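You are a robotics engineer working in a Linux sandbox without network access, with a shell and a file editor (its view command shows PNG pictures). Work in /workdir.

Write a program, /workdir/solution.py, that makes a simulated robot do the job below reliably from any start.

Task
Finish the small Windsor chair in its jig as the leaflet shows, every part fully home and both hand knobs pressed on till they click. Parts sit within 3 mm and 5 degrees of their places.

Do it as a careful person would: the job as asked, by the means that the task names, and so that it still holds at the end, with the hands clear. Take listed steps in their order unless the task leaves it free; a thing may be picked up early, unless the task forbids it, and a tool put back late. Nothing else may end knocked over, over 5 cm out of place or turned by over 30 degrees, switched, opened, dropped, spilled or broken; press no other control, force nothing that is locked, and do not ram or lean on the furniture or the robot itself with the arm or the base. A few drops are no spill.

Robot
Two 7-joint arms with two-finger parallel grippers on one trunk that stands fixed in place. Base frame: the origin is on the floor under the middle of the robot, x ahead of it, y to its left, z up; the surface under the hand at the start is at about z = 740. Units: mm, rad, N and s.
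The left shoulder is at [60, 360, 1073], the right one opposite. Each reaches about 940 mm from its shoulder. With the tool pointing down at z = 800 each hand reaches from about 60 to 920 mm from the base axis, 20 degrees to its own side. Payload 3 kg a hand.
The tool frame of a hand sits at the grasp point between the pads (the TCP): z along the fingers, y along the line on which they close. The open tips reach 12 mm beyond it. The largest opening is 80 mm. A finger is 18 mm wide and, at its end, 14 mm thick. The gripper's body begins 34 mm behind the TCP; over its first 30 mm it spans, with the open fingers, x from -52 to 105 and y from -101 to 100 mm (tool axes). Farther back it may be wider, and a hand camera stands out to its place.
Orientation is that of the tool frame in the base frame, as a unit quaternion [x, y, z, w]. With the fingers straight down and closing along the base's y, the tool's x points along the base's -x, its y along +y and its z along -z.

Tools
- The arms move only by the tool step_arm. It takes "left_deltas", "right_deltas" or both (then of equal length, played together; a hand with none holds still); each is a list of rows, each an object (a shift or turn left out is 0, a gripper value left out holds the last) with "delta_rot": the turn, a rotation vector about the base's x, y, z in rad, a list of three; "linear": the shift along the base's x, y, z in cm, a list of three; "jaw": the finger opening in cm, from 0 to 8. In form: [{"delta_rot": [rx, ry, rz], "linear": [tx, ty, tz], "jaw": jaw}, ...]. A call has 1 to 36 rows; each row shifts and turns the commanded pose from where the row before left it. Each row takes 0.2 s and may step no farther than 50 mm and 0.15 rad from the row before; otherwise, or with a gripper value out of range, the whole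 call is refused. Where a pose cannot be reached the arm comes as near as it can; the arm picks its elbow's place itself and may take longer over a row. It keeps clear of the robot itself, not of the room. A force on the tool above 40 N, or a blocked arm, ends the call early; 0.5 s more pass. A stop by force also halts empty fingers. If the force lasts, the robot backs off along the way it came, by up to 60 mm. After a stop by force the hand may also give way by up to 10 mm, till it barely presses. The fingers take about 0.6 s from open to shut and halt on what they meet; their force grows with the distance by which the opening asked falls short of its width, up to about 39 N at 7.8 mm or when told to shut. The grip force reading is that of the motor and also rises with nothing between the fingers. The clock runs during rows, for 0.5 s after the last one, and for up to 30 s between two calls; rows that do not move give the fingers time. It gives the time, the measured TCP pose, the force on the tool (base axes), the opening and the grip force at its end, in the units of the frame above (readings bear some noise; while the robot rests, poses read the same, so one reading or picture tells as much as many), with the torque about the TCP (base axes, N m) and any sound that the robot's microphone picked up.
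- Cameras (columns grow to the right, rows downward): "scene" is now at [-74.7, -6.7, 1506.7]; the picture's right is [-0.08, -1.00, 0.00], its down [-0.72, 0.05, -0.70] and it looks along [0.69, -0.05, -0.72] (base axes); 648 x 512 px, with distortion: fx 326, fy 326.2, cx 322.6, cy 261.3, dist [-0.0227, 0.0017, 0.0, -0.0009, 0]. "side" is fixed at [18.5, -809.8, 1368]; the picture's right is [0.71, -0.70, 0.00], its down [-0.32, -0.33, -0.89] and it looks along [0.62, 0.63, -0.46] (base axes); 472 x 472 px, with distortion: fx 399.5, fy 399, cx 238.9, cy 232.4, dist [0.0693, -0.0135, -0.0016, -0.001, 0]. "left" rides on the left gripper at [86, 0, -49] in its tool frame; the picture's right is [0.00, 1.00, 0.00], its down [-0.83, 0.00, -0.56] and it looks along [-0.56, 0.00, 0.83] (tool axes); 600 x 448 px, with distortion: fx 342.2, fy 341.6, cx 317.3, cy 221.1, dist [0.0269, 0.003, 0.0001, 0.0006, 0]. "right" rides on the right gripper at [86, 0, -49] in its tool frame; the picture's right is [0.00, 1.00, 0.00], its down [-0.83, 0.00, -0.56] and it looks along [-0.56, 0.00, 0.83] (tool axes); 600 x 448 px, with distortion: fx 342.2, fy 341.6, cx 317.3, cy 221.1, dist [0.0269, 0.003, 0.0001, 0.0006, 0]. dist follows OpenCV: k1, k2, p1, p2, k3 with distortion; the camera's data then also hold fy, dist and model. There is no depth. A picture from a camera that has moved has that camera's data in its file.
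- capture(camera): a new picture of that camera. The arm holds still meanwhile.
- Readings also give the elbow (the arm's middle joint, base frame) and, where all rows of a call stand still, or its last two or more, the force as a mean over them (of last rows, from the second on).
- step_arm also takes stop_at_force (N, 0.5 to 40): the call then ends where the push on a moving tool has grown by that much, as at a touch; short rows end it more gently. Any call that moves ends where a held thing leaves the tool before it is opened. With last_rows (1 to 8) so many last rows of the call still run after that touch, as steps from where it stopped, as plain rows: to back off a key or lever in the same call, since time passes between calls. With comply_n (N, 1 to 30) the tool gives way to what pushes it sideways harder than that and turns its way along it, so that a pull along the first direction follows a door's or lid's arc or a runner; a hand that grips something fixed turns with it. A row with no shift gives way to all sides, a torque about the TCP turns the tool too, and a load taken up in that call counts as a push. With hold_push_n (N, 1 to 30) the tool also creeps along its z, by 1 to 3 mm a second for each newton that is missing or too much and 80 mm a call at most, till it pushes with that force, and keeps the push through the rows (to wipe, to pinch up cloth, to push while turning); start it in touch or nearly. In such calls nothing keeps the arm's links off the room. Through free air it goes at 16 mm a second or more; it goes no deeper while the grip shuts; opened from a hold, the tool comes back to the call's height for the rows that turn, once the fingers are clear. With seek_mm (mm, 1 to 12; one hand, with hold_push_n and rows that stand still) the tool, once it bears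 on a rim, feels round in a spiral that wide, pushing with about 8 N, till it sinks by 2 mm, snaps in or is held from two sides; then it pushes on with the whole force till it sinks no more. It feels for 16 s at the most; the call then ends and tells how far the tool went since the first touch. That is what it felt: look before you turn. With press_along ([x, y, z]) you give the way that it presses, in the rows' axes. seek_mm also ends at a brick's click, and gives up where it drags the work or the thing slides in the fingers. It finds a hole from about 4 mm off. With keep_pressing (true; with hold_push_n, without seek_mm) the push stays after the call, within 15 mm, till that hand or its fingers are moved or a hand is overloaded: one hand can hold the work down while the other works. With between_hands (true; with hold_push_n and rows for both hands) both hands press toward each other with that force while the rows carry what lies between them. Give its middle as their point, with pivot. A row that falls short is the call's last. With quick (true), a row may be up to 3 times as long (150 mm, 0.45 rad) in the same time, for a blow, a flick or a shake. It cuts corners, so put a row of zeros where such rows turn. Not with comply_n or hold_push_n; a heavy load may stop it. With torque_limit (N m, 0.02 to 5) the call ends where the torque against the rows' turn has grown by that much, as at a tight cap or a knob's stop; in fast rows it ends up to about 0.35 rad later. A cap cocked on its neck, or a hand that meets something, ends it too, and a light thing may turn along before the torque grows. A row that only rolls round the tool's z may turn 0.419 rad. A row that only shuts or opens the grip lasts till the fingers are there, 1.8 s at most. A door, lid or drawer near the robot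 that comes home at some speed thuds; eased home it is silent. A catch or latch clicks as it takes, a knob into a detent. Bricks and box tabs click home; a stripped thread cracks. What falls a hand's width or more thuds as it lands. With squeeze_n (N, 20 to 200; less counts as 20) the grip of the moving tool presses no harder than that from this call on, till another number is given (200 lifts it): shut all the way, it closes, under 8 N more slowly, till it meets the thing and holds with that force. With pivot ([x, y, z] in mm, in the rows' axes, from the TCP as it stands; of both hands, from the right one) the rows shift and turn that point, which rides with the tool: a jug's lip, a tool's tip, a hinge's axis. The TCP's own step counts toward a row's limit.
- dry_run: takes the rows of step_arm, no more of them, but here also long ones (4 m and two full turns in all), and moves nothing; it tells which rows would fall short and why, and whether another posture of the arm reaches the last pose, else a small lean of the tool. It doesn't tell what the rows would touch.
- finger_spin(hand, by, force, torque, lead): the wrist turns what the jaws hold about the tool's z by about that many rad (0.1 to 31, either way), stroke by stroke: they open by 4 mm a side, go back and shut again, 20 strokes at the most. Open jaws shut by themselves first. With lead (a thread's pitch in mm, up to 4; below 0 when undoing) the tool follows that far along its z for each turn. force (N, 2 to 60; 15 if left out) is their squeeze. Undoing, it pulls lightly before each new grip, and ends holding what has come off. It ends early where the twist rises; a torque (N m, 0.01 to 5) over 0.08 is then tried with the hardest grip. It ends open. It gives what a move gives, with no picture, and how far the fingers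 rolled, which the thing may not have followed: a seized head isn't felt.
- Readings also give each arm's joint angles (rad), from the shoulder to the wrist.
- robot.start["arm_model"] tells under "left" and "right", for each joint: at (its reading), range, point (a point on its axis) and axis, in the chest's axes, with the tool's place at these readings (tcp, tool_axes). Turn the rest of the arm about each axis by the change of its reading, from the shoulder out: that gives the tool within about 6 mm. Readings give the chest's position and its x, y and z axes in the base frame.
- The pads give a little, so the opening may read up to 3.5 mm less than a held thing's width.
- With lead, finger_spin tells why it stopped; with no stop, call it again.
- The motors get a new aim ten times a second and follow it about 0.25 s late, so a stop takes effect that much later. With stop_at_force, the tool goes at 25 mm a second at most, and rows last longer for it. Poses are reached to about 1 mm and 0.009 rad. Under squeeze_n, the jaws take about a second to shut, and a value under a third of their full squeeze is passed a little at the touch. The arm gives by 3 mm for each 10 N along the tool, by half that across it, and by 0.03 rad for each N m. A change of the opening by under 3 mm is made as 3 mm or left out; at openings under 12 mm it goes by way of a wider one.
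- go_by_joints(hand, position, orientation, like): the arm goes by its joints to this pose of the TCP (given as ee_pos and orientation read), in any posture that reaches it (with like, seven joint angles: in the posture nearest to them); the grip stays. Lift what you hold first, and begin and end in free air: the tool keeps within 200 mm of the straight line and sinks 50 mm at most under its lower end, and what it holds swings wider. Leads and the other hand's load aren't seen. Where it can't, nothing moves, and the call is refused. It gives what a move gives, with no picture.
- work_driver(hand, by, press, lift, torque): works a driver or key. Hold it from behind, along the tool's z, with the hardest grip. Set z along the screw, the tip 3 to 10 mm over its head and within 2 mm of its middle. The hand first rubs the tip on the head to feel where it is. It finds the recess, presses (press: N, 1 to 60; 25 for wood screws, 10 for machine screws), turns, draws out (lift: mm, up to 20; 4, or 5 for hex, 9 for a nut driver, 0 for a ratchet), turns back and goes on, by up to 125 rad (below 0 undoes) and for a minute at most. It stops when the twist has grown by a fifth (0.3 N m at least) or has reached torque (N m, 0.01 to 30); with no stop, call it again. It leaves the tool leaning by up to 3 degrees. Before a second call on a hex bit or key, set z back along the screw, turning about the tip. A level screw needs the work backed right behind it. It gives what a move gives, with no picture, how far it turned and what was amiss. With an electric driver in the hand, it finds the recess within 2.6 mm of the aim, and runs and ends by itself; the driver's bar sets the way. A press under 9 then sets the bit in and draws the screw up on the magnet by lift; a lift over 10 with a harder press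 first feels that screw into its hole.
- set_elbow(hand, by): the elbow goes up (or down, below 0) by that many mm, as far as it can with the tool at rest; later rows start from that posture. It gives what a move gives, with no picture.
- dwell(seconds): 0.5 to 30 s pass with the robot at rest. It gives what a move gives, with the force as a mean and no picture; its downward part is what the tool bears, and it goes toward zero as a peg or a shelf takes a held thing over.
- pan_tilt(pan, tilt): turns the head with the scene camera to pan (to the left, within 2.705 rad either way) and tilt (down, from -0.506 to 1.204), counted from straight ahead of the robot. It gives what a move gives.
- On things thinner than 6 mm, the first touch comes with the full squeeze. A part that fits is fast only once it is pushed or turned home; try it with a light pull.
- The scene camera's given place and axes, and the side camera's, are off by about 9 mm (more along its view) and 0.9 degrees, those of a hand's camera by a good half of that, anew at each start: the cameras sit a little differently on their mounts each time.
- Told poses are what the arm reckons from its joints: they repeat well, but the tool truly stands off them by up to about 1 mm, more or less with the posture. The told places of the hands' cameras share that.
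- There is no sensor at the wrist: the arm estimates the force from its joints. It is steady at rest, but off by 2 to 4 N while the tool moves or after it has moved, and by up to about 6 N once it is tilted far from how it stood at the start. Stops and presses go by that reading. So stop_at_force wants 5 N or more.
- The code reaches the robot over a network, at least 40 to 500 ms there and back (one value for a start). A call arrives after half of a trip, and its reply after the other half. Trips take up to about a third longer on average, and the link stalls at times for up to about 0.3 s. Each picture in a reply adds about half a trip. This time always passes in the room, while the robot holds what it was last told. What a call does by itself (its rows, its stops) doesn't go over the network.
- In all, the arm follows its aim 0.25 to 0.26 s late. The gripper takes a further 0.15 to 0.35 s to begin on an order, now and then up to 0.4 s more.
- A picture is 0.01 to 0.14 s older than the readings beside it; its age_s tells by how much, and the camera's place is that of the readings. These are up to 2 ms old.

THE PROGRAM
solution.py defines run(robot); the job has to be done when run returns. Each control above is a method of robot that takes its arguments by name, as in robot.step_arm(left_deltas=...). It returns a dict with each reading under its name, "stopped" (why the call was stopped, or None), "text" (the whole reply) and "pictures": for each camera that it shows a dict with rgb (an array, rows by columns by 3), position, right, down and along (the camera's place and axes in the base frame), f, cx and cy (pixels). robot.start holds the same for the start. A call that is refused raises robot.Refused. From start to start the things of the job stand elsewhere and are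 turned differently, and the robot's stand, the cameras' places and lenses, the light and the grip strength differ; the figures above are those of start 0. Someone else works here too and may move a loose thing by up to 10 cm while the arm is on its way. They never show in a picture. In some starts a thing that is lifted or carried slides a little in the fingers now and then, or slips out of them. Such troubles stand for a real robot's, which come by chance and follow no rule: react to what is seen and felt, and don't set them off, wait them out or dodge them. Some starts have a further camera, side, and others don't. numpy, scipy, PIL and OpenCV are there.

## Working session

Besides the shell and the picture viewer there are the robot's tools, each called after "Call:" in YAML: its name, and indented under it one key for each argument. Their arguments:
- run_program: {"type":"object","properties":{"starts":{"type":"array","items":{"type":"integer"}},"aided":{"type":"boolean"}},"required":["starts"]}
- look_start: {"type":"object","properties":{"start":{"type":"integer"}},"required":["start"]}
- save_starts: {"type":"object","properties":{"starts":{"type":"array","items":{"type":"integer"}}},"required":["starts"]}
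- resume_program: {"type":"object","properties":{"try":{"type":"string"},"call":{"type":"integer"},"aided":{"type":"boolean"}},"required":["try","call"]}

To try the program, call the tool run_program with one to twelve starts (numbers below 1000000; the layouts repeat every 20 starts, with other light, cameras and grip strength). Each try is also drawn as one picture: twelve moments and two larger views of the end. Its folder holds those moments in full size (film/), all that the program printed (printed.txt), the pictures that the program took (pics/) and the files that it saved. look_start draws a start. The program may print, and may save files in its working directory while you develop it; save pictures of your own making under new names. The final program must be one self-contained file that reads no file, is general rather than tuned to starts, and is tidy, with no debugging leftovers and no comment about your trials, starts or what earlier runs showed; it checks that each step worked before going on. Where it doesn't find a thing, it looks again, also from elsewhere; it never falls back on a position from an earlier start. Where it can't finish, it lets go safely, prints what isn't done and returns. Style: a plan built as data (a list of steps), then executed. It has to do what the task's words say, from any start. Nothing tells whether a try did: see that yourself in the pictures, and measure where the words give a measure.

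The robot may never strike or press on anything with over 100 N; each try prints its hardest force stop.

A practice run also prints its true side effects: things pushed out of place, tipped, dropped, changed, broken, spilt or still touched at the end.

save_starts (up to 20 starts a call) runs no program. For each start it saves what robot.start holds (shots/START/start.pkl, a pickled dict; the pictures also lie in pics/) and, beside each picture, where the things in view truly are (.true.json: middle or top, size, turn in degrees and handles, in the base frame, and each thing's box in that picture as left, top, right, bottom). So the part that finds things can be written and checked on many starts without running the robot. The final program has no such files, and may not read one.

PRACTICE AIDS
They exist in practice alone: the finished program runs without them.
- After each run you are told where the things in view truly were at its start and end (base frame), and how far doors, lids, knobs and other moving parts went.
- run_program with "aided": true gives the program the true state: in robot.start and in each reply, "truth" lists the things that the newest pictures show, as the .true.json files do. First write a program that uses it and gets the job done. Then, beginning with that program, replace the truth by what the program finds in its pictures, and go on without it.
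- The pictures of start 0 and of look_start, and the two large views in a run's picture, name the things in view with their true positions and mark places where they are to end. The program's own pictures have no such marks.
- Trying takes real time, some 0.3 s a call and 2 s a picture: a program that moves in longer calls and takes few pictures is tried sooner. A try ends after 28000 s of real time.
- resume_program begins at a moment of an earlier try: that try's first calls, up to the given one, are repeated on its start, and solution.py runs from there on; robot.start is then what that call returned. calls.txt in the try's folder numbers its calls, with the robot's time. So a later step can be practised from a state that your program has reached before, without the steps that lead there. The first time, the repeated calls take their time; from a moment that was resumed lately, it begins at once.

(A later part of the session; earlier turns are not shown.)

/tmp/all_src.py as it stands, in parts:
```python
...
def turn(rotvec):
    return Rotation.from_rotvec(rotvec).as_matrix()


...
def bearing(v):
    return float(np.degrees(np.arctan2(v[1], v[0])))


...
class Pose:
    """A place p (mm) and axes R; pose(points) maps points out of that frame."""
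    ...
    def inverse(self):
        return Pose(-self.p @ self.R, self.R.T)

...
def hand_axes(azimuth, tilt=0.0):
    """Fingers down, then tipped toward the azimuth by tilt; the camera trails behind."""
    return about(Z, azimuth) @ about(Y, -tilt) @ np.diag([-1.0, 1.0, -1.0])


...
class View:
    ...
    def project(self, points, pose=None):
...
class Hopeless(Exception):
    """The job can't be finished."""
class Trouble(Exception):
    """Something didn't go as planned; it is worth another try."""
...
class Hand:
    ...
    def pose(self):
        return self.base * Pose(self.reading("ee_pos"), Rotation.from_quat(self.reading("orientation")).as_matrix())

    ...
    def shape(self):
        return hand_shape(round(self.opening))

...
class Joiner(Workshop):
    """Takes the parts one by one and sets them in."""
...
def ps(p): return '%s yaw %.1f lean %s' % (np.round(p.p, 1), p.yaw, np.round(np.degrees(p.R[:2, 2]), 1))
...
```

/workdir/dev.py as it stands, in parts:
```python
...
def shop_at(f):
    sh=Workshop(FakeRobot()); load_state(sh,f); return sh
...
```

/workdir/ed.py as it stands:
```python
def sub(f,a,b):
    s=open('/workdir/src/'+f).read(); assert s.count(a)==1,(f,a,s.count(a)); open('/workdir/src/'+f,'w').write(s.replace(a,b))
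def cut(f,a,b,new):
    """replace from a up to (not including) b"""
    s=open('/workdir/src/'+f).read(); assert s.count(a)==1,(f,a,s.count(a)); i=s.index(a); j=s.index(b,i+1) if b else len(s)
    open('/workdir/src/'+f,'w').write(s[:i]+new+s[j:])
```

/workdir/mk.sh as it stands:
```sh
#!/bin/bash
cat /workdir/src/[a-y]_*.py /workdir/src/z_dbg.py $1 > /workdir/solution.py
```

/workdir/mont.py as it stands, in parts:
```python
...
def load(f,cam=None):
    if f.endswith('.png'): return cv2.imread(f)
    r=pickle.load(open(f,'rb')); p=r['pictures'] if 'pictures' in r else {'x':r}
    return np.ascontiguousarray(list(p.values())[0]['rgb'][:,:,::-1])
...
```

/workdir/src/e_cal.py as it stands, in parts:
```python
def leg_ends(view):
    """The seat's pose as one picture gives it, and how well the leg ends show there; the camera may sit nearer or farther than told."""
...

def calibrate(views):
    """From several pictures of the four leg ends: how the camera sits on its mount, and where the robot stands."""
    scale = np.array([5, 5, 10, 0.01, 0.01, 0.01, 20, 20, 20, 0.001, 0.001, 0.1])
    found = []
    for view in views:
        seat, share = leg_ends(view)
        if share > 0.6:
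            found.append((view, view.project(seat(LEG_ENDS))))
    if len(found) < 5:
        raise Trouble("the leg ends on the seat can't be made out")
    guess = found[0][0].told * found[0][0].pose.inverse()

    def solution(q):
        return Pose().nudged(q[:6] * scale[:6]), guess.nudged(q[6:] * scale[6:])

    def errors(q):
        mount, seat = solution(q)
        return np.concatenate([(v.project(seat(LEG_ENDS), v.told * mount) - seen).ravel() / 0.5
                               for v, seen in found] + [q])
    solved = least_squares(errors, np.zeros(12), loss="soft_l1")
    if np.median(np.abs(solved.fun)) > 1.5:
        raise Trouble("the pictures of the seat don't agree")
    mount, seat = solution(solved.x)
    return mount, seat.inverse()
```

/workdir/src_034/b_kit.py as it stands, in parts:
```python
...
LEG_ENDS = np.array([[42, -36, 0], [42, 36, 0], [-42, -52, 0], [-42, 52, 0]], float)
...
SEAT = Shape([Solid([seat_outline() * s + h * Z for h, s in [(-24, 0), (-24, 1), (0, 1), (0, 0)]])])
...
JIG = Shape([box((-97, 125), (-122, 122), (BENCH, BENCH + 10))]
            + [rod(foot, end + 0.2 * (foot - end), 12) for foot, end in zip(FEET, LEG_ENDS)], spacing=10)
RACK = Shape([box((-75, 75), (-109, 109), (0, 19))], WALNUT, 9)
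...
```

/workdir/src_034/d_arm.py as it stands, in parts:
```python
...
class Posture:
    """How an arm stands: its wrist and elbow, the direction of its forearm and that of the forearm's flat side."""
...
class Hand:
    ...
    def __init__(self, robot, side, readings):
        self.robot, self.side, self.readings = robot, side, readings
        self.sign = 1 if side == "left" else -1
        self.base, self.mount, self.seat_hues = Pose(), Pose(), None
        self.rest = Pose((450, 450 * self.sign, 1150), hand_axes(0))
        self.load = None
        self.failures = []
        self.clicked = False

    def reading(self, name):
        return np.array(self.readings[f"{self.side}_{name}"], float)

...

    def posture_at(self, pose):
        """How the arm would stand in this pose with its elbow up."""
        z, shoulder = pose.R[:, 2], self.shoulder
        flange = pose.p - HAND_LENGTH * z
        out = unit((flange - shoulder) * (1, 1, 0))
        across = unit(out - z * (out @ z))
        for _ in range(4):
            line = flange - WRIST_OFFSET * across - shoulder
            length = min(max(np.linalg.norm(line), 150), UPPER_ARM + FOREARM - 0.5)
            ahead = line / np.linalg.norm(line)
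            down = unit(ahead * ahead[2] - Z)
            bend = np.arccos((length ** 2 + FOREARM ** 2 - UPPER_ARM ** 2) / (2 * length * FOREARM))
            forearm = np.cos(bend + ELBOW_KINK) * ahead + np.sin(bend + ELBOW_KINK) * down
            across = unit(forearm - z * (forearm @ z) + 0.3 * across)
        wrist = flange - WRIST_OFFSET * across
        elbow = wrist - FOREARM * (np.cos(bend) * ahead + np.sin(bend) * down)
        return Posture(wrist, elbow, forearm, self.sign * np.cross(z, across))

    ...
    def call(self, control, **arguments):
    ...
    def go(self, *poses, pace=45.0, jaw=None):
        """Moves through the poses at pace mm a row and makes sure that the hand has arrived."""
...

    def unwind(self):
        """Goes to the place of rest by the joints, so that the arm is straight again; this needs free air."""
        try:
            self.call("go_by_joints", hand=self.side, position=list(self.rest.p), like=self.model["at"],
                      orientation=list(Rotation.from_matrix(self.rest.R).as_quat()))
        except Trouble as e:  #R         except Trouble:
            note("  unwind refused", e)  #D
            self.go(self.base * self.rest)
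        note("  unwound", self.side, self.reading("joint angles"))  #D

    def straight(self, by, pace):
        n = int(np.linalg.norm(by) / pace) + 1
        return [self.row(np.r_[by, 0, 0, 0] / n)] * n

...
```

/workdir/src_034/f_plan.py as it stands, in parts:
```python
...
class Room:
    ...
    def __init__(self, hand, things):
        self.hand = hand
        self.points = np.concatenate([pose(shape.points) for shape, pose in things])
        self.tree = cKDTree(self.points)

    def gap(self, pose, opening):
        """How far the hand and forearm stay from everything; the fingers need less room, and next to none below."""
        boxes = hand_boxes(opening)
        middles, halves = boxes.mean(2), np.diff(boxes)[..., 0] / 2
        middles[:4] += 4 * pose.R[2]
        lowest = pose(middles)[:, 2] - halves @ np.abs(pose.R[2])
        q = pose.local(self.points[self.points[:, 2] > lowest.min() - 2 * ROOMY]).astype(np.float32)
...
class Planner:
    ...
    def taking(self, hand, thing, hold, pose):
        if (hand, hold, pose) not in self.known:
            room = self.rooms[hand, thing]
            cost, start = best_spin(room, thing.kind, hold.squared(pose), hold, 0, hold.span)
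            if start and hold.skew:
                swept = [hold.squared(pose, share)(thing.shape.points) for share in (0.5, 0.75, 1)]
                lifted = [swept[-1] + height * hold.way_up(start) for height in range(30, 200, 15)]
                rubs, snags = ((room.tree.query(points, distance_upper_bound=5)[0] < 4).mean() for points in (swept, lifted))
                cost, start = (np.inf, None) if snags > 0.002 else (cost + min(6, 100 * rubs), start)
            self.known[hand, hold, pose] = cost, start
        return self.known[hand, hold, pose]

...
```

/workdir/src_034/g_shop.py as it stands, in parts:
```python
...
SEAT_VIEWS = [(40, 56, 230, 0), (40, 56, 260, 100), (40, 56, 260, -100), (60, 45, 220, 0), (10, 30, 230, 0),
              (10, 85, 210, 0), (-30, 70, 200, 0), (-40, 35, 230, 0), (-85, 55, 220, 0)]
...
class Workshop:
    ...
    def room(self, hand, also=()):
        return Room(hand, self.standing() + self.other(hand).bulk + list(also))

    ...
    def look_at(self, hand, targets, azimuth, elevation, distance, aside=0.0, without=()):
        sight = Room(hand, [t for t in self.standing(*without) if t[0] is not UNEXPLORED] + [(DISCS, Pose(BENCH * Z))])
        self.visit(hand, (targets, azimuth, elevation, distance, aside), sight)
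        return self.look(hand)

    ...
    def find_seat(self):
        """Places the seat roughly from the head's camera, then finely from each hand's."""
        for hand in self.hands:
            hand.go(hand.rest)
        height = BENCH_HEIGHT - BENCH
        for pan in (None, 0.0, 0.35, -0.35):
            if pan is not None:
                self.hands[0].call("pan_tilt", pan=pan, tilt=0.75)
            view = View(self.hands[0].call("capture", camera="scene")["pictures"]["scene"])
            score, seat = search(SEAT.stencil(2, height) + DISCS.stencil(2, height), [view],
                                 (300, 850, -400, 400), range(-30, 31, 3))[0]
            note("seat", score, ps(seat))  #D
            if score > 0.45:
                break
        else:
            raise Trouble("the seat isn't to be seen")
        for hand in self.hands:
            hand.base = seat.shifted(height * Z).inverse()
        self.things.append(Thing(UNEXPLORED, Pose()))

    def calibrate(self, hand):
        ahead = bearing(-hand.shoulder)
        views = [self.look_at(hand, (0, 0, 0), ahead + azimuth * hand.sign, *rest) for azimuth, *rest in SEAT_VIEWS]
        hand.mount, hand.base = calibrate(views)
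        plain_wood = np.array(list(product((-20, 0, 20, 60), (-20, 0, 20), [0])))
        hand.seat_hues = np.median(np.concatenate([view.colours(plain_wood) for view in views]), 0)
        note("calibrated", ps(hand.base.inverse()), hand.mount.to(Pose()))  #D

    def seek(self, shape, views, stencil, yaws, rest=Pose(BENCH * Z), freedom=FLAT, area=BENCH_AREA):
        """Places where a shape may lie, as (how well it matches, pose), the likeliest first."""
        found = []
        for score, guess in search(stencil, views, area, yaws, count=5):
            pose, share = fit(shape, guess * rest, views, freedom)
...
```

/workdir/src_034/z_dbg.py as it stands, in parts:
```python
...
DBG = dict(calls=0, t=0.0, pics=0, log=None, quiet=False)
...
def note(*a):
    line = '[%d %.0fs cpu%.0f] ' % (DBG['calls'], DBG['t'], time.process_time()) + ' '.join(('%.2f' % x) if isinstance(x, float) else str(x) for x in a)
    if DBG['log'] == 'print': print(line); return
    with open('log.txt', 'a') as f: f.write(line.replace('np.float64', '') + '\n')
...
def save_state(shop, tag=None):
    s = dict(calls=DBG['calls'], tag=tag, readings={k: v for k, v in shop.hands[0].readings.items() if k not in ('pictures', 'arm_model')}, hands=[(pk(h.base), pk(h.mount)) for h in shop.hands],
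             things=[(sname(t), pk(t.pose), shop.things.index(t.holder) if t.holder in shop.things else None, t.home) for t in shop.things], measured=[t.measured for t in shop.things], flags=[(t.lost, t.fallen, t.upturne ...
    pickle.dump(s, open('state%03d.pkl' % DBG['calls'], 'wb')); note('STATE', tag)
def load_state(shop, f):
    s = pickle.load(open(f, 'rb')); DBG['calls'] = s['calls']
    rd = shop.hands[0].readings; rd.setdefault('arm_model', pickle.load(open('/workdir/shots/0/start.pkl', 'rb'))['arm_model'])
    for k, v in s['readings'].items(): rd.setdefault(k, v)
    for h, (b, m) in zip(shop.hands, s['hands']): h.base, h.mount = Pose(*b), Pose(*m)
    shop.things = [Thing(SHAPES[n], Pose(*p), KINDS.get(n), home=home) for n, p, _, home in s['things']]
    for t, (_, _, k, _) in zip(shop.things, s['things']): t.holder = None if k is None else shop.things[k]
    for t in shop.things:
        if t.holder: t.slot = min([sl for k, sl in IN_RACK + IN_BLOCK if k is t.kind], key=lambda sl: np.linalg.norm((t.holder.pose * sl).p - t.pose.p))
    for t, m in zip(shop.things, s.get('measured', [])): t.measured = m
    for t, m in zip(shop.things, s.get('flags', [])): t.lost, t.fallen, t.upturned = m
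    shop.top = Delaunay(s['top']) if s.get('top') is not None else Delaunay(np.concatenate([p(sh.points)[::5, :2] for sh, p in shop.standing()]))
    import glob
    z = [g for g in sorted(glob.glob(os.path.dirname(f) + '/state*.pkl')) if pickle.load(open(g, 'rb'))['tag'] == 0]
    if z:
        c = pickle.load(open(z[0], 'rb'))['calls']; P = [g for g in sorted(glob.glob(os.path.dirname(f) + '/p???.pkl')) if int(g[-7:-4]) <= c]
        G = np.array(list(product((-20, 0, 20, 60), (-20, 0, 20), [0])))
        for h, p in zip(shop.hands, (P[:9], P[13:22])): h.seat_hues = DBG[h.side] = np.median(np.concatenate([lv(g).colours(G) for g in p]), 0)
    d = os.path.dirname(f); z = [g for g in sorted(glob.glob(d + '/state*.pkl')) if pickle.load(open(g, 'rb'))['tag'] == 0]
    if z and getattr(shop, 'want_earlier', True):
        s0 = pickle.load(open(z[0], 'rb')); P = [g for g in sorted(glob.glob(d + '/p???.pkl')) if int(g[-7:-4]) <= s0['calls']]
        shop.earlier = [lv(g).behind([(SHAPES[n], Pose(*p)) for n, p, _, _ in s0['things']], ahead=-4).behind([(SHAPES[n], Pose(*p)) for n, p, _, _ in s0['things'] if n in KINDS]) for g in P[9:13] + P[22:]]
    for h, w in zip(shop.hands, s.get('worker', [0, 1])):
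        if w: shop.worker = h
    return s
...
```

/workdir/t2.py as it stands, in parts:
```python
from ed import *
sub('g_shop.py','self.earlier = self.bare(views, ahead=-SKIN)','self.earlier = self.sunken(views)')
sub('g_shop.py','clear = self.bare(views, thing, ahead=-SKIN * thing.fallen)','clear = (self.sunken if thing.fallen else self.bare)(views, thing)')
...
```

```bash
cd /workdir && cat > t.py <<'E'
from ed import *
cut('e_cal.py','def calibrate(views):','    guess = found[0][0].told','''def calibrate(views):
    """From several pictures of the four leg ends: how the camera sits on its mount and where the robot stands, if they tell."""
    scale = np.array([5, 5, 10, 0.01, 0.01, 0.01, 20, 20, 20, 0.001, 0.001, 0.1])
    found = [(view, view.project(seat(LEG_ENDS))) for view in views for seat, share in [leg_ends(view)] if share > 0.6]
    if len(found) < 5:
        return None
''')
sub('e_cal.py','''    if np.median(np.abs(solved.fun)) > 1.5:
        raise Trouble("the pictures of the seat don't agree")
    mount, seat = solution(solved.x)
    return mount, seat.inverse()''','''    mount, seat = solution(solved.x)
    return (mount, seat.inverse()) if np.median(np.abs(solved.fun)) < 1.5 else None''')
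cut('g_shop.py','    def calibrate(self, hand):','        plain_wood =','''    def calibrate(self, hand):
        """Sets a hand's camera right by pictures of the seat; while they don't tell, it takes more from farther off."""
        ahead, views = bearing(-hand.shoulder), []
        for farther in (0, 40, 80):
            views += [self.look_at(hand, (0, 0, 0), ahead + azimuth * hand.sign, elevation, distance + farther, aside)
                      for azimuth, elevation, distance, aside in SEAT_VIEWS]
            if found := calibrate(views):
                hand.mount, hand.base = found
                break
        else:
            raise Hopeless("the leg ends on the seat can't be made out")
''')
sub('f_plan.py','''        self.hand = hand
        self.points = np.concatenate([pose(shape.points) for shape, pose in things])
        self.tree = cKDTree(self.points)
''','''        self.hand = hand
        self.points = np.concatenate([pose(shape.points) for shape, pose in things])
        self.firm = np.concatenate([np.full(len(shape.points), shape in (SEAT, JIG, RACK)) for shape, _ in things])
        self.tree = cKDTree(self.points)

    def touched(self, points):
        """The share of the points that touch something, and whether any of that could be pushed away."""
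        distances, nearest = self.tree.query(points, distance_upper_bound=5)
        return (distances < 4).mean(), not self.firm[nearest[distances < 4]].all()
''')
sub('f_plan.py','''                rubs, snags = ((room.tree.query(points, distance_upper_bound=5)[0] < 4).mean() for points in (swept, lifted))
                cost, start = (np.inf, None) if snags > 0.002 else (cost + min(6, 100 * rubs), start)
''','''                (rubs, pushes), (snags, _) = room.touched(swept), room.touched(lifted)
                cost, start = (np.inf, None) if pushes or snags > 0.002 else (cost + min(6, 100 * rubs), start)
''')
E
python t.py; sed -n 1,227p src/b_kit.py; grep -n "unwind\|didn't arrive\|climb\|no way" runs/034_start289/log.txt | head -20 | cut -c1-260
```

```text
# ---------------------------------------------------------------- the kit
# The seat's frame lies in its top, midway between the legs; x points to the back of the chair.

BOW_CENTRE, BOW_RADIUS = np.array([16.0, 0, 0]), 88.0
BENCH = -135.0
LEG_ENDS = np.array([[42, -36, 0], [42, 36, 0], [-42, -52, 0], [-42, 52, 0]], float)
FEET = np.array([[97, -76, -125], [97, 76, -125], [-72, -95, -125], [-72, 95, -125]], float)
LONG_HOLES = BOW_CENTRE + BOW_RADIUS * heading(np.array([-40.0, -20, 0, 20, 40]))
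SHORT_HOLES = BOW_CENTRE + BOW_RADIUS * heading(np.array([-63.0, 63, -86, 86]))
POST_HOLES = np.array([[-20, -88, 0], [-20, 88, 0]], float)

PALE, CHERRY, WALNUT, LEG_END = (1.3, 0, -1), (1.5, -0.5, -1), (1, -0.7, -0.6), (0.3, -1, 0)
WHITE, DARK = (1, 1, 1), (-1, -0.5, 0)


@dataclass
class Wood:
    """How a wood stands out from the bench and from pale wood, and by how much its hues differ from the seat's."""
    tints: tuple
    hues: tuple
    spread: tuple = (0.5, 0.07, 0.1)


PALE_WOOD = Wood((PALE, WHITE), (-0.2, -0.01, -0.06))
CHERRY_WOOD = Wood((CHERRY, DARK), (-0.6, 0.3, 0.05))
WALNUT_WOOD = Wood((WALNUT, DARK), (-1.1, 0.13, -0.1), (0.65, 0.085, 0.11))


@dataclass(eq=False)
class Shape:
    """Solids in the thing's own frame, and the mix of red, green and blue that is stronger on it than around it."""
    solids: list
    tint: tuple = PALE
    spacing: float = 6.0

    @cached_property
    def points(self):
        return np.concatenate([s.cloud(self.spacing) for s in self.solids])

    @property
    def length(self):
        return self.points[:, 2].max()

    @cached_property
    def centre(self):
        return (self.points.min(0) + self.points.max(0)) / 2

    @cached_property
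    def plain(self):
        """The same shape, to be seen against any background."""
        return replace(self, tint=None)

    def stencil(self, ring, height):
        """One level outline of each solid, for a thing that stands at this height."""
        return [(s.rings[ring] + height * Z, self.tint) for s in self.solids]

    def resting(self, R):
        """The pose in which the thing, turned like this, rests on the origin."""
        points = self.points @ R.T
        return Pose(-np.r_[(R @ Z)[:2] * self.length / 2, points[:, 2].min()], R)

    @cached_property
    def lying(self):
        """The pose in which a slender thing rests on its side."""
        return min((self.resting(about(Y, tilt)) for tilt in np.arange(85, 95, 0.25)),
                   key=lambda pose: pose(self.points)[:, 2].mean())

    def rest_stencil(self, rest, height):
        """Level outlines of a thing that rests like this at this height: one if it is low, more if it stands tall."""
        rings = rest.shifted(height * Z)(self.solids[0].rings)
        if rest.lies:
            left, right = (rings[np.arange(len(rings)), (side * rings[..., 1]).argmax(1)] for side in (1, -1))
            outline = np.vstack([right, left[::-1]])
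            return [(outline * (1, 1, 0) + outline[:, 2].mean() * Z, self.tint)]
        return [(ring[::int(rest.R[2, 2])], self.tint) for ring in (rings[2:-2:2] if self.length > 40 else rings[3:4])]


def seat_outline():
    half = list(BOW_CENTRE + 105 * heading(np.arange(0.0, 81, 10)))
    half += [(-53, 111, 0), (-69, 106, 0), (-79, 91, 0), (-84, 45, 0)]
    half = np.array(half, float)
    return np.vstack([half, half[:0:-1] * (1, -1, 1)])


SEAT = Shape([Solid([seat_outline() * s + h * Z for h, s in [(-24, 0), (-24, 1), (0, 1), (0, 0)]])])
DISCS = Shape([lathe([(-0.01, 9.5), (0, 9.5)], at, 48) for at in LEG_ENDS], LEG_END)
JIG = Shape([box((-97, 125), (-122, 122), (BENCH, BENCH + 10))]
            + [rod(foot, end + 0.2 * (foot - end), 12) for foot, end in zip(FEET, LEG_ENDS)], spacing=10)
RACK = Shape([box((-75, 75), (-109, 109), (0, 19))], WALNUT, 9)
BLOCK = Shape([box((-17.5, 17.5), (-85, 85), (0, 15))])
REST = Shape([box((-6, 6), (-105, 105), (0, 5)), box((6, 134), (-6, 6), (0, 5)), box((84, 134), (-6, 6), (5, 11.5))]
             + [box((-6, 6), y, (5, 11.5)) for y in ((-105, -68), (68, 105))], WALNUT)
LEAFLET = Shape([Solid([box((x, 150), (-225, 225), (h, h)).rings[k]
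                        for k, x, h in [(0, 0, 0), (1, 0, 0), (2, 90, 275), (3, 90, 275)]])], WHITE, 16)
OTHER_KIT = Shape([box((-80, 80), (-62, 62), (0, 20)), box((-62, 62), (-42, 42), (20, 190))], WALNUT, 12)
UNEXPLORED = Shape([box((-200, 190), (-500, 450), (50, 60)), box((190, 300), (-500, 300), (125, 135))], spacing=20)


@dataclass(eq=False)
class Hold:
    """A way to grip a part: the tool's pose in the part's frame, the width there, and how much worse it is than the best."""
    tool: Pose
    width: float
    cost: float
    skew: float = 0.0       # by how many degrees the shutting fingers first turn a part that lies askew between them
    slanted: bool = False   # whether the hand comes along its fingers instead of straight down

    @property
    def span(self):
        """How much room the part needs between the open fingers."""
        return 18 * np.tan(np.radians(abs(self.skew))) + self.width / np.cos(np.radians(self.skew))

    def way_up(self, pose):
        """The way by which the hand leaves a part in this pose, for each mm of height."""
        along = pose.R @ self.tool.R[:, 2]
        return along / along[2] if self.slanted else Z

    def squared(self, pose, share=1.0):
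        """The pose of a part once the fingers have turned it, by that share of the skew."""
        pivot = level(*pose(self.tool.p))
        return pivot * level(0, 0, 0, share * self.skew) * pivot.inverse() * pose

    def fits(self, opening):
        return min(0.5 * self.width, 9) < opening < self.span + 2.5


def holds(point, width, tilts, azimuths=(0,), cost=0.0, **options):
    return [Hold(Pose(point, hand_axes(a, t)), width, cost + (t / 45) ** 2, **options) for a in azimuths for t in tilts]


def bow_holds(angle, height, width, tilts, cost):
    point = BOW_CENTRE + BOW_RADIUS * heading(float(angle)) + height * Z
    return holds(point, width, tilts, (angle - 90, angle + 90), cost)


def side_hold(shape, rest, along, azimuth, tilt, cost, ahead=0, **options):
    """A hold on a part that rests on its side, so far ahead of the fingers' middle, with their tips just down to the bench."""
    axes, points = hand_axes(azimuth, tilt), rest(shape.points)
    middle = rest(along * Z) * X - ahead * heading(float(azimuth))
    tool = Pose(middle + (np.abs(axes[2]) @ (9, 0, 12) + 0.3) * Z, axes)
    between = np.abs((points - middle) @ heading(float(azimuth))) < 9
    return Hold(rest.inverse() * tool, 2 * np.abs(tool.local(points[between])[:, 1]).max(), cost, **options)


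@dataclass(eq=False)
class Kind:
    """A kind of part and how to handle it."""
    name: str
    shape: Shape
    holds: list
    spins: tuple            # turns about its z that leave it the same
    stroke: int             # how far it travels from first meeting the chair till it is home
    push: float             # the force that takes it there
    wood: Wood
    hover: float = 26.0     # how high over the chair it is lined up
    stands: bool = False    # whether it can be set down upright on the bench
    side: float = None      # where along its z it is gripped, if it can rest on its side
    odd_rests: tuple = (np.eye(3),)     # how else it may be turned after a fall

    def __post_init__(self):
        shape = self.shape
        self.guises = [replace(shape, tint=tint) for tint in self.wood.tints]
        self.rests = [shape.lying] * bool(self.side) + [shape.resting(R) for R in self.odd_rests]
        for rest, (tilt, cost) in product(self.rests, [(-45, 3), (-35, 3.5)]):
            if rest.lies:
                self.holds.append(side_hold(shape, rest, self.side, 0, tilt, cost + 6 * self.stands))
            elif rest.lean > 90:
                self.holds.append(side_hold(shape, shape.lying, shape.length - self.side, 180, tilt, cost))

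    @cached_property
    def rescues(self):
        """Holds for getting a part that lies on its side out into the open."""
        length = self.shape.length
        if length < 40:
            turns = (product(range(0, 360, 15), [0]) if self.spins is ROUND else
                     [*product((0, 180), either_way(15, 30, 45)), *product((90, 270), either_way(15))])
            ways = [(length / 2, azimuth, ahead, skew, (abs(wrap(2 * azimuth)) + 2 * abs(skew)) / 90 + ahead / 5)
                    for azimuth, skew in turns for ahead in (0, 8)]
        else:
            ways = [(along, azimuth, 0, skew, (skew / 25) ** 2 + abs(along - length / 2) / 80) for azimuth in (0, 180)
                    for along in np.linspace(10, length - 8, 1 + round(length / 30)) for skew in either_way(15, 30, 45, 60)]
        return [side_hold(self.shape, rest, along, azimuth, tilt, 1 + cost + (tilt / 45) ** 2 + slanted, ahead, skew=skew, slanted=slanted)
                for rest in self.rests if rest.lies for along, azimuth, ahead, skew, cost in ways
                for tilt, slanted in RESCUE_TILTS if tilt > -30 or not skew]

    @property
    def entered(self):
        """A part that stands less proud than this is surely in its hole."""
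        return self.stroke - 6


ROUND, LEANS, BOTH_WAYS = tuple(range(0, 360, 10)), (-15, 0, 10, 20, 30, 40, 50, 60), (-30, -15, 0, 15, 30)
RESCUE_TILTS = [(tilt, False) for tilt in (-45, -25, -12, 0, 12, 25)] + [(15, True), (25, True)]
SPINDLE_BODY = [(0, 3.1), (1.2, 3.95), (18, 3.95), (38, 6.1), (52, 5.9), (74, 5.2), (74, 3.55)]
POST_BODY = [(0, 4), (1.2, 4.9), (20, 4.9), (20, 6), (22.5, 7.9), (26.5, 6.4), (33, 9), (42.5, 9.1), (59, 6),
             (66, 8.7), (74, 8.7), (74, 4.4), (92, 4.4), (95, 2.6)]

WEDGE = Kind("wedge", Shape([slab([(0, 0.9, 7), (29, 2.5, 7)])], DARK),
             holds(29 * Z, 14, (0,)) + holds(30 * Z, 14, (-20, -10, 10, 20), cost=0.3) + holds(31 * Z, 14, (-30, 30), cost=0.6),
             (0, 180), 12, 15, WALNUT_WOOD, hover=14, side=26, odd_rests=(about(X, 90) @ about(Y, 90),))
LONG = Kind("long spindle", Shape([lathe(SPINDLE_BODY + [(172, 3.55), (178, 1.2)])]),
            holds(158 * Z, 7.2, LEANS), ROUND, 18, 15, PALE_WOOD, side=158)
SHORT = Kind("short spindle", Shape([lathe(SPINDLE_BODY + [(80, 3.5), (85.5, 1.2)])]),
             holds(62 * Z, 12, LEANS), ROUND, 18, 15, PALE_WOOD, side=62)
POST = Kind("arm post", Shape([lathe(POST_BODY)], CHERRY), holds(68 * Z, 17.2, LEANS), ROUND, 18, 15, CHERRY_WOOD, side=71)
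RAIL = Kind("arm rail", Shape([bow(90, 46, [(0, 9.5), (1, 10.5), (11, 10.5), (12, 9.5)])]),
            [hold for height, cost in [(7, 0), (11, 0.3), (14.5, 0.8)] for side in (-1, 1)
             for hold in holds((0, 88 * side, height), 21, BOTH_WAYS, (0, 180), cost + 0.2)
             + bow_holds(75 * side, height, 21, BOTH_WAYS, cost)]
            + [hold for height in (7, 13.5) for angle in either_way(25, 50)
               for hold in bow_holds(angle, height, 21, (0,), 0.5 + abs(angle) / 100)],
            (0,), 103, 15, PALE_WOOD, stands=True)
KNOB = Kind("hand knob", Shape([lathe([(0, 9.1), (2, 10.5), (10.8, 10.5), (12.5, 9.55), (15, 8), (16.9, 4)])], WALNUT),
            holds(14 * Z, 21, (0,)) + holds(15.5 * Z, 21, (-15, 15), cost=1) + holds((-3, 0, 16), 21, (21, 26), cost=1.5)
            + holds((-4, 0, 17), 21, (30,), cost=2.5) + holds((-4, 0, 16), 21, (26,), cost=3.5, slanted=True),
            ROUND, 9, 18, WALNUT_WOOD, hover=16, stands=True, side=16.5, odd_rests=(np.eye(3), about(X, 180)))
CREST = Kind("crest rail", Shape([bow(53.8, 0, [(0, 8), (1, 9), (28.5, 9), (30, 7.5)])]),
             [hold for angle in either_way(12, 24, 36)
              for hold in bow_holds(angle, 18, 18, BOTH_WAYS, (angle / 15) ** 2)],
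             (0,), 15, 18, PALE_WOOD, stands=True)

IN_RACK = ([(LONG, level(55, y, 6)) for y in (-90, -45, 0, 45, 90)]
           + [(SHORT, level(0, y, 6)) for y in (-67.5, -22.5, 22.5, 67.5)]
           + [(POST, level(-55, y, 6)) for y in (-45, 45)])
IN_BLOCK = [(WEDGE, level(0, y, 5)) for y in (-60, -20, 20, 60)]
182:[405 704s cpu175]   barred left the left hand didn't arrive [ 55.86 -78.49  88.19]
183:[405 704s cpu175] RETRY short spindle 1 of 4 the left hand didn't arrive
195:[417 710s cpu175]   no way to park left
196:[418 712s cpu175]   climb [  4.26  85.63 146.97] [ 1.47  0.47 -0.82  1.8   2.77 -0.43 -1.97]
197:[419 713s cpu175]   climb [  4.46  86.33 171.97] [ 1.56  0.38 -0.9   1.88  2.7  -0.34 -1.94]
198:[420 714s cpu175]   climb [  4.56  86.13 196.37] [ 1.6   0.29 -0.9   1.94  2.48 -0.3  -1.75]
199:[421 715s cpu175]   climb [  4.86  86.82 221.87] [ 1.66  0.2  -0.95  1.97  2.42 -0.27 -1.75]
200:[422 716s cpu175]   climb [  4.46  86.32 247.17] [ 1.52  0.14 -0.81  1.92  2.44 -0.34 -1.83]
201:[423 718s cpu175]   climb [  4.66  86.62 271.57] [ 1.52  0.05 -0.79  1.94  2.41 -0.31 -1.85]
202:[423 718s cpu175]   unwind refused the robot refused go_by_joints: it found no way there; nothing moved
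204:[424 719s cpu175] RETRY short spindle 1 of 4 the left hand didn't arrive
216:[434 719s cpu175]   no way to park left
217:[434 719s cpu175]   unwind refused the robot refused go_by_joints: it found no way there; nothing moved
219:[435 724s cpu175] RETRY short spindle 1 of 4 the left hand didn't arrive
231:[445 724s cpu175]   no way to park left
232:[445 724s cpu175]   unwind refused the robot refused go_by_joints: it found no way there; nothing moved
234:[446 727s cpu175] RETRY short spindle 1 of 4 the left hand didn't arrive
246:[456 727s cpu176]   no way to park left
247:[456 727s cpu176]   unwind refused the robot refused go_by_joints: it found no way there; nothing moved
249:[457 731s cpu176] RETRY short spindle 1 of 4 the left hand didn't arrive
```

```bash
cd /workdir && cat > t.py <<'E'
from ed import *
cut('d_arm.py','''    @property
    def posture(self):''','    def posture_at','''    def links(self, angles):
        """For each link, from the shoulder out: what takes its points in the arm's model to where they are at these joint angles."""
        links, model = [self.base * Pose(self.readings["chest position"])], self.model
        for point, axis, angle in zip(model["point"], model["axis"], angles - model["at"]):
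            R = turn(angle * np.array(axis))
            links.append(links[-1] * Pose(point - R @ point, R))
        return links[1:]

    @property
    def posture(self):
        """How the arm stands now, from its joint readings."""
        links, points, axes = self.links(self.reading("joint angles")), self.model["point"], self.model["axis"]
        forearm, flat = (-self.sign * links[k].R @ axes[k] for k in (4, 5))
        return Posture(links[5](points[5]), links[3](points[3]), forearm, flat)

''')
E
python t.py; cat > t.py <<'E'
from dev import *
sh=shop_at('runs/034_start289/state424.pkl'); h=sh.hands[0]
print(h.model.keys(), h.model['at'], h.model['range'])
a=h.reading('joint angles'); print(a, ps(h.pose))
T=Pose(h.model['tcp'],np.array(h.model['tool_axes']).T)
print(ps(h.links(a)[-1]*T)); print(h.posture)
s0=pickle.load(open([g for g in sorted(glob.glob('runs/034_start289/state*.pkl'))][0],'rb')); b=np.array(s0['readings']['left_joint angles']); print(b,s0['readings']['left_ee_pos'])
for s in np.linspace(0,1,11):
    p=h.links(a+s*(b-a))[-1]*T; print(round(s,1),p.p,p.R[:,2])
E
python t.py; sed -n 170,204p runs/034_start289/log.txt | cut -c1-250
```

```text
dict_keys(['at', 'range', 'point', 'axis', 'slides', 'tcp', 'tool_axes']) [0.18274, -0.22462, 0.10943, 2.22809, 0.02758, 1.13621, 0.27855] [[-2.86234, 2.86234], [-1.72788, 1.72788], [-2.86234, 2.86234], [0.10472, 3.03687], [-2.86234, 2.86234], [-0.57596, 3.12414], [-3.64774, 2.07694]]
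[ 1.4  -0.12 -0.87  1.95  2.87 -0.57 -2.52] [-27.7 195.9 271.5] yaw -176.6 lean [ 34.4 -15.1]
[-28.  195.7 271.2] yaw -176.7 lean [ 34.3 -15.2]
Posture(wrist=array([-102.28,  204.2 ,  483.28]), elbow=array([-437.83,  405.29,  518.53]), forearm=array([ 0.81, -0.51, -0.3 ]), flat=array([0.57, 0.81, 0.17]))
[-0.05 -0.51 -0.15  2.37 -0.07  1.28 -0.17] [450.0, 450.1, 1149.6]
0.0 [-27.95 195.65 271.2 ] [ 0.6  -0.27 -0.76]
0.1 [ 31.71 251.89 296.3 ] [ 0.76 -0.23 -0.6 ]
0.2 [ 74.14 295.38 332.55] [ 0.86 -0.26 -0.44]
0.3 [ 97.93 323.53 370.45] [ 0.89 -0.33 -0.32]
0.4 [103.78 337.63 400.16] [ 0.86 -0.44 -0.26]
0.5 [ 94.06 342.82 413.69] [ 0.79 -0.54 -0.29]
0.6 [ 71.78 347.21 406.94] [ 0.68 -0.61 -0.41]
0.7 [ 39.44 359.94 381.06] [ 0.55 -0.59 -0.59]
0.8 [ -1.86 388.57 342.76] [ 0.4  -0.48 -0.78]
0.9 [-52.45 436.43 303.05] [ 0.21 -0.27 -0.94]
1.0 [-113.11  500.73  274.74] [-0. -0. -1.]
  File "solution.py", line 1793, in plan
    raise Hopeless(f"neither hand can take the {step.kind.name} to its place")
<run_path>.Hopeless: neither hand can take the long spindle to its place

[386 640s cpu171] STATE 99
[391 673s cpu171]   elbow right -60.53 [-0.2  -0.5  -0.02  2.37 -0.01  1.28 -0.21] [-0.77 -0.04  0.39]
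[391 673s cpu174] == short spindle 1 of 4 left cost 2.32 tilt 40 [ 0.  0. 62.] az -83 40 
[394 682s cpu174]   elbow left -53.99 [ 0.2   0.35 -0.29  2.23  1.1   0.93 -2.4 ] [ 2.69 -1.83  2.71]
[398 686s cpu174] before grip 0.89 [-0.03 -0.16 -0.02] p398
[402 696s cpu174] gripped left [ 23.92 373.26 -66.81] F [-1.1 -1.  -1.7] T [-0.03 -0.23  0.17] open 10.50
[403 697s cpu174] lifted left [ 23.42 373.05 -27.41] F [-0.7 -2.6 -2. ] T [-0.02 -0.23 -0.04] open 10.50
[405 704s cpu175]   ! left step_arm [  4.66  86.23 122.17] F [-1.7  1.  -2.1] open 10.50 ['left hand out of reach, approached as far as the arm can: row 22 (row 22: joint 5, 6 at its end (1 is at the shoulder); short by 26.0 mm and 0.087 rad)']
[405 704s cpu175]   barred left the left hand didn't arrive [ 55.86 -78.49  88.19]
[405 704s cpu175] RETRY short spindle 1 of 4 the left hand didn't arrive
[405 704s cpu175] STATE retry
[406 704s cpu175]   dry left (row 2: joint 5, 6 at its end (1 is at the shoulder); short by 20.0 mm of 11 gap 100 100 strain 0.02 [-16.67 161.51 150.02] [ 1.37  0.59 -0.74  1.67  2.86 -0.57 -2.01]
[407 704s cpu175]   dry left (row 1: joint 5, 6 at its end (1 is at the shoulder); short by 21.0 mm of 11 gap 100 100 strain 0.00 [  4.66  86.23 152.17] [ 1.37  0.59 -0.74  1.67  2.86 -0.57 -2.01]
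[408 704s cpu175]   dry left (row 5: joint 5, 6 at its end (1 is at the shoulder); short by 43.0 mm of 11 gap 100 100 strain 0.56 [-85.32 277.38 174.38] [ 1.37  0.59 -0.74  1.67  2.86 -0.57 -2.01]
[409 704s cpu175]   dry left (row 3: joint 5, 6 at its end (1 is at the shoulder); short by 20.0 mm of 12 gap 100 100 strain 0.00 [-57.04 183.02 157.97] [ 1.37  0.59 -0.74  1.67  2.86 -0.57 -2.01]
[410 704s cpu175]   dry left (row 1: joint 5, 6 at its end (1 is at the shoulder); short by 21.0 mm of 13 gap 100 100 strain 0.00 [  4.66  86.23 152.17] [ 1.37  0.59 -0.74  1.67  2.86 -0.57 -2.01]
[413 710s cpu175]   dry left (row 2: joint 5, 6 at its end (1 is at the shoulder); short by 20.0 mm of 11 gap 100 100 strain 0.02 [-16.67 161.35 150.1 ] [ 1.37  0.59 -0.74  1.67  2.85 -0.57 -2.01]
[414 710s cpu175]   dry left (row 1: joint 5, 6 at its end (1 is at the shoulder); short by 21.0 mm of 11 gap 100 100 strain 0.00 [  4.66  86.03 152.27] [ 1.37  0.59 -0.74  1.67  2.85 -0.57 -2.01]
[415 710s cpu175]   dry left (row 5: joint 5, 6 at its end (1 is at the shoulder); short by 43.0 mm of 11 gap 100 100 strain 0.56 [-85.32 277.25 174.44] [ 1.37  0.59 -0.74  1.67  2.85 -0.57 -2.01]
[416 710s cpu175]   dry left (row 3: joint 5, 6 at its end (1 is at the shoulder); short by 20.0 mm of 12 gap 100 100 strain 0.00 [-57.04 182.87 158.05] [ 1.37  0.59 -0.74  1.67  2.85 -0.57 -2.01]
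[417 710s cpu175]   dry left (row 1: joint 5, 6 at its end (1 is at the shoulder); short by 21.0 mm of 13 gap 100 100 strain 0.00 [  4.66  86.03 152.27] [ 1.37  0.59 -0.74  1.67  2.85 -0.57 -2.01]
[417 710s cpu175]   no way to park left
[418 712s cpu175]   climb [  4.26  85.63 146.97] [ 1.47  0.47 -0.82  1.8   2.77 -0.43 -1.97]
[419 713s cpu175]   climb [  4.46  86.33 171.97] [ 1.56  0.38 -0.9   1.88  2.7  -0.34 -1.94]
[420 714s cpu175]   climb [  4.56  86.13 196.37] [ 1.6   0.29 -0.9   1.94  2.48 -0.3  -1.75]
[421 715s cpu175]   climb [  4.86  86.82 221.87] [ 1.66  0.2  -0.95  1.97  2.42 -0.27 -1.75]
[422 716s cpu175]   climb [  4.46  86.32 247.17] [ 1.52  0.14 -0.81  1.92  2.44 -0.34 -1.83]
[423 718s cpu175]   climb [  4.66  86.62 271.57] [ 1.52  0.05 -0.79  1.94  2.41 -0.31 -1.85]
[423 718s cpu175]   unwind refused the robot refused go_by_joints: it found no way there; nothing moved
[424 719s cpu175]   ! left step_arm [-27.68 195.91 271.48] F [-1.2 -0.9 -1.7] open 10.50 ['left hand out of reach, approached as far as the arm can: row 3 (row 3: joint 5, 6 at its end (1 is at the shoulder); short by 15.0 mm and 0.035 rad)']
[424 719s cpu175] RETRY short spindle 1 of 4 the left hand didn't arrive
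```

```bash
cd /workdir && cat > t.py <<'E'
from ed import *
cut('d_arm.py','    def unwind(self):','    def straight(self','''    def swing_to(self, pose, like):
        """Goes to a pose by the joints, in a posture like the given one; tells whether the robot found a way."""
        told = self.base.inverse() * pose
        with suppress(Trouble):
            return self.call("go_by_joints", hand=self.side, position=list(told.p), like=list(like),
                             orientation=list(Rotation.from_matrix(told.R).as_quat()))

    def unwind(self):
        """Goes to the place of rest by the joints, in stages if need be, so that the arm is straight again; this needs free air."""
        rest, tool = self.base * self.rest, Pose(self.model["tcp"], np.transpose(self.model["tool_axes"]))
        if not self.swing_to(rest, self.rest_angles):
            for angles in np.linspace(self.reading("joint angles"), self.rest_angles, 5)[1:-1]:
                stage = self.links(angles)[-1] * tool
                if stage.p[2] > rest.p[2] - 50:
                    self.swing_to(stage, angles)
                note("  stage", stage.p, self.pose.p, self.reading("joint angles"))  #D
            if not self.swing_to(rest, self.rest_angles):
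                self.go(rest)
        note("  unwound", self.side, self.reading("joint angles"))  #D

''')
sub('d_arm.py','''        self.rest = Pose((450, 450 * self.sign, 1150), hand_axes(0))
''','''        self.rest, self.rest_angles = Pose((450, 450 * self.sign, 1150), hand_axes(0)), None
''')
sub('d_arm.py','''in a posture like the given one; tells whether the robot found a way."""''','''in a posture like the given one; gives the reply, or None if the robot found no way."""''')
sub('g_shop.py','''            hand.go(hand.rest)
''','''            hand.go(hand.rest)
            hand.rest_angles = hand.reading("joint angles")
''')
sub('z_dbg.py','''        shop.earlier = [''','''        for h in shop.hands: h.rest_angles = np.array(s0['readings'][h.side + '_joint angles'])
        shop.earlier = [''')
E
python t.py; grep -h "" /dev/null; python - <<'E'
import pickle,glob,numpy as np
for d in sorted(glob.glob('/workdir/runs/03[34]_start*'))[:10]:
    g=sorted(glob.glob(d+'/state*.pkl'))
    if g:
        r=pickle.load(open(g[0],'rb'))['readings']; print(np.round(r['left_joint angles'],2),np.round(r['right_joint angles'],2))
E
cat > /tmp/xr.py <<'E'
import traceback
def run(robot):
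    shop=DBG['shop']=Joiner(robot); load_state(shop,'/workdir/runs/034_start289/state424.pkl')
    h=shop.hands[0]
    try:
        print(h.pose.p,h.reading('joint angles'))
        h.unwind(); print(h.pose.p,h.reading('joint angles'),h.opening)
    except Exception as e:
        print('TROUBLE',e); note('TROUBLE',traceback.format_exc()[-900:]); save_state(shop,99)
E
./mk.sh /tmp/xr.py; sed -n 420,428p runs/034_start289/calls.txt | cut -c1-200
```

```text
[-0.01 -0.51 -0.19  2.37 -0.09  1.28 -0.15] [-0.12 -0.5  -0.09  2.36 -0.04  1.28 -0.19]
[ 0.   -0.51 -0.19  2.37 -0.09  1.28 -0.15] [ 0.02 -0.52 -0.21  2.37 -0.1   1.28 -0.13]
[-0.14 -0.5  -0.08  2.36 -0.04  1.28 -0.2 ] [-0.07 -0.5  -0.13  2.37 -0.07  1.28 -0.16]
[-0.22 -0.5  -0.    2.37  0.    1.28 -0.22] [-0.02 -0.51 -0.18  2.36 -0.09  1.28 -0.15]
[-0.3  -0.5   0.07  2.37  0.03  1.27 -0.26] [ 0.02 -0.51 -0.21  2.37 -0.11  1.28 -0.13]
[ 0.04 -0.52 -0.22  2.37 -0.11  1.28 -0.13] [-0.26 -0.5   0.03  2.37  0.02  1.28 -0.24]
[ 0.11 -0.52 -0.28  2.36 -0.15  1.29 -0.09] [-0.19 -0.5  -0.03  2.37 -0.02  1.27 -0.2 ]
[-0.02 -0.51 -0.17  2.37 -0.09  1.28 -0.14] [-0.21 -0.51 -0.02  2.37 -0.01  1.27 -0.22]
[-0.23 -0.5   0.    2.36  0.    1.28 -0.23] [ 0.14 -0.53 -0.31  2.36 -0.16  1.29 -0.08]
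[-0.31 -0.5   0.07  2.37  0.04  1.28 -0.26] [-0.12 -0.5  -0.09  2.37 -0.05  1.27 -0.18]
420 714.3 s step_arm
421 715.4 s step_arm
422 716.4 s step_arm
423 717.5 s step_arm
424 719.2 s step_arm
425 719.5 s dry_run
426 719.8 s dry_run
427 720.0 s dry_run
428 720.3 s dry_run
```

Call:
resume_program:
  try: "034_start289"
  call: 424

```text
start 289: the program ran to its end; ended at 728 s after 5 calls; force stops 0; side effects: wc short is still touched; picture: runs/035_start289/film.png
truly, at the start (base frame, mm): long spindle middle [640.0, 347.0, 835.0], turned -88.0 degrees; long spindle middle [641.0, 302.0, 835.0], turned -88.0 degrees; long spindle middle [643.0, 257.0, 835.0], turned -88.0 degrees; long spindle middle [644.0, 212.0, 835.0], turned -88.0 degrees; long spindle middle [645.0, 167.0, 835.0], turned -88.0 degrees; short spindle middle [586.0, 323.0, 789.0], turned -88.0 degrees; short spindle middle [587.0, 278.0, 789.0], turned -88.0 degrees; short spindle middle [588.0, 233.0, 789.0], turned -88.0 degrees; short spindle middle [589.0, 188.0, 789.0], turned -88.0 degrees; arm post middle [531.0, 299.0, 793.0], turned -88.0 degrees; arm post middle [534.0, 209.0, 793.0], turned -88.0 degrees; bent arm rail middle [646.0, -298.0, 758.0], turned -86.0 degrees; curved crest rail middle [484.0, -372.0, 755.0], turned -93.0 degrees; walnut leg wedge middle [416.0, 192.0, 759.0], turned -106.0 degrees; walnut hand knob middle [415.0, -248.0, 748.0], turned 74.0 degrees; walnut hand knob middle [440.0, -25.0, 748.0], turned 151.0 degrees
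truly, at the end (base frame, mm): long spindle middle [666.0, -50.0, 946.0], turned -118.0 degrees; long spindle middle [661.0, -20.0, 946.0], turned -127.0 degrees; long spindle middle [661.0, -80.0, 946.0], turned 172.0 degrees; long spindle middle [646.0, -107.0, 946.0], turned -163.0 degrees; long spindle middle [726.0, -126.0, 749.0], turned 28.0 degrees; short spindle middle [436.0, 450.0, 1135.0], turned -6.0 degrees; short spindle middle [587.0, 278.0, 789.0], turned -88.0 degrees; short spindle middle [588.0, 233.0, 789.0], turned -88.0 degrees; short spindle middle [589.0, 188.0, 789.0], turned -88.0 degrees; arm post middle [531.0, 299.0, 793.0], turned -88.0 degrees; arm post middle [534.0, 209.0, 793.0], turned -88.0 degrees; bent arm rail middle [646.0, -299.0, 758.0], turned -86.0 degrees; curved crest rail middle [484.0, -372.0, 755.0], turned -93.0 degrees; walnut leg wedge middle [520.0, -102.0, 878.0], turned -90.0 degrees; walnut leg wedge middle [604.0, -86.0, 877.0], turned -90.0 degrees; walnut hand knob middle [415.0, -248.0, 748.0], turned 74.0 degrees
[-26.88 195.91 271.68] [ 1.42 -0.12 -0.89  1.94  2.88 -0.57 -2.53]
[-112.82  501.07  274.61] [-0.07 -0.5  -0.13  2.37 -0.07  1.28 -0.17] 10.5
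```

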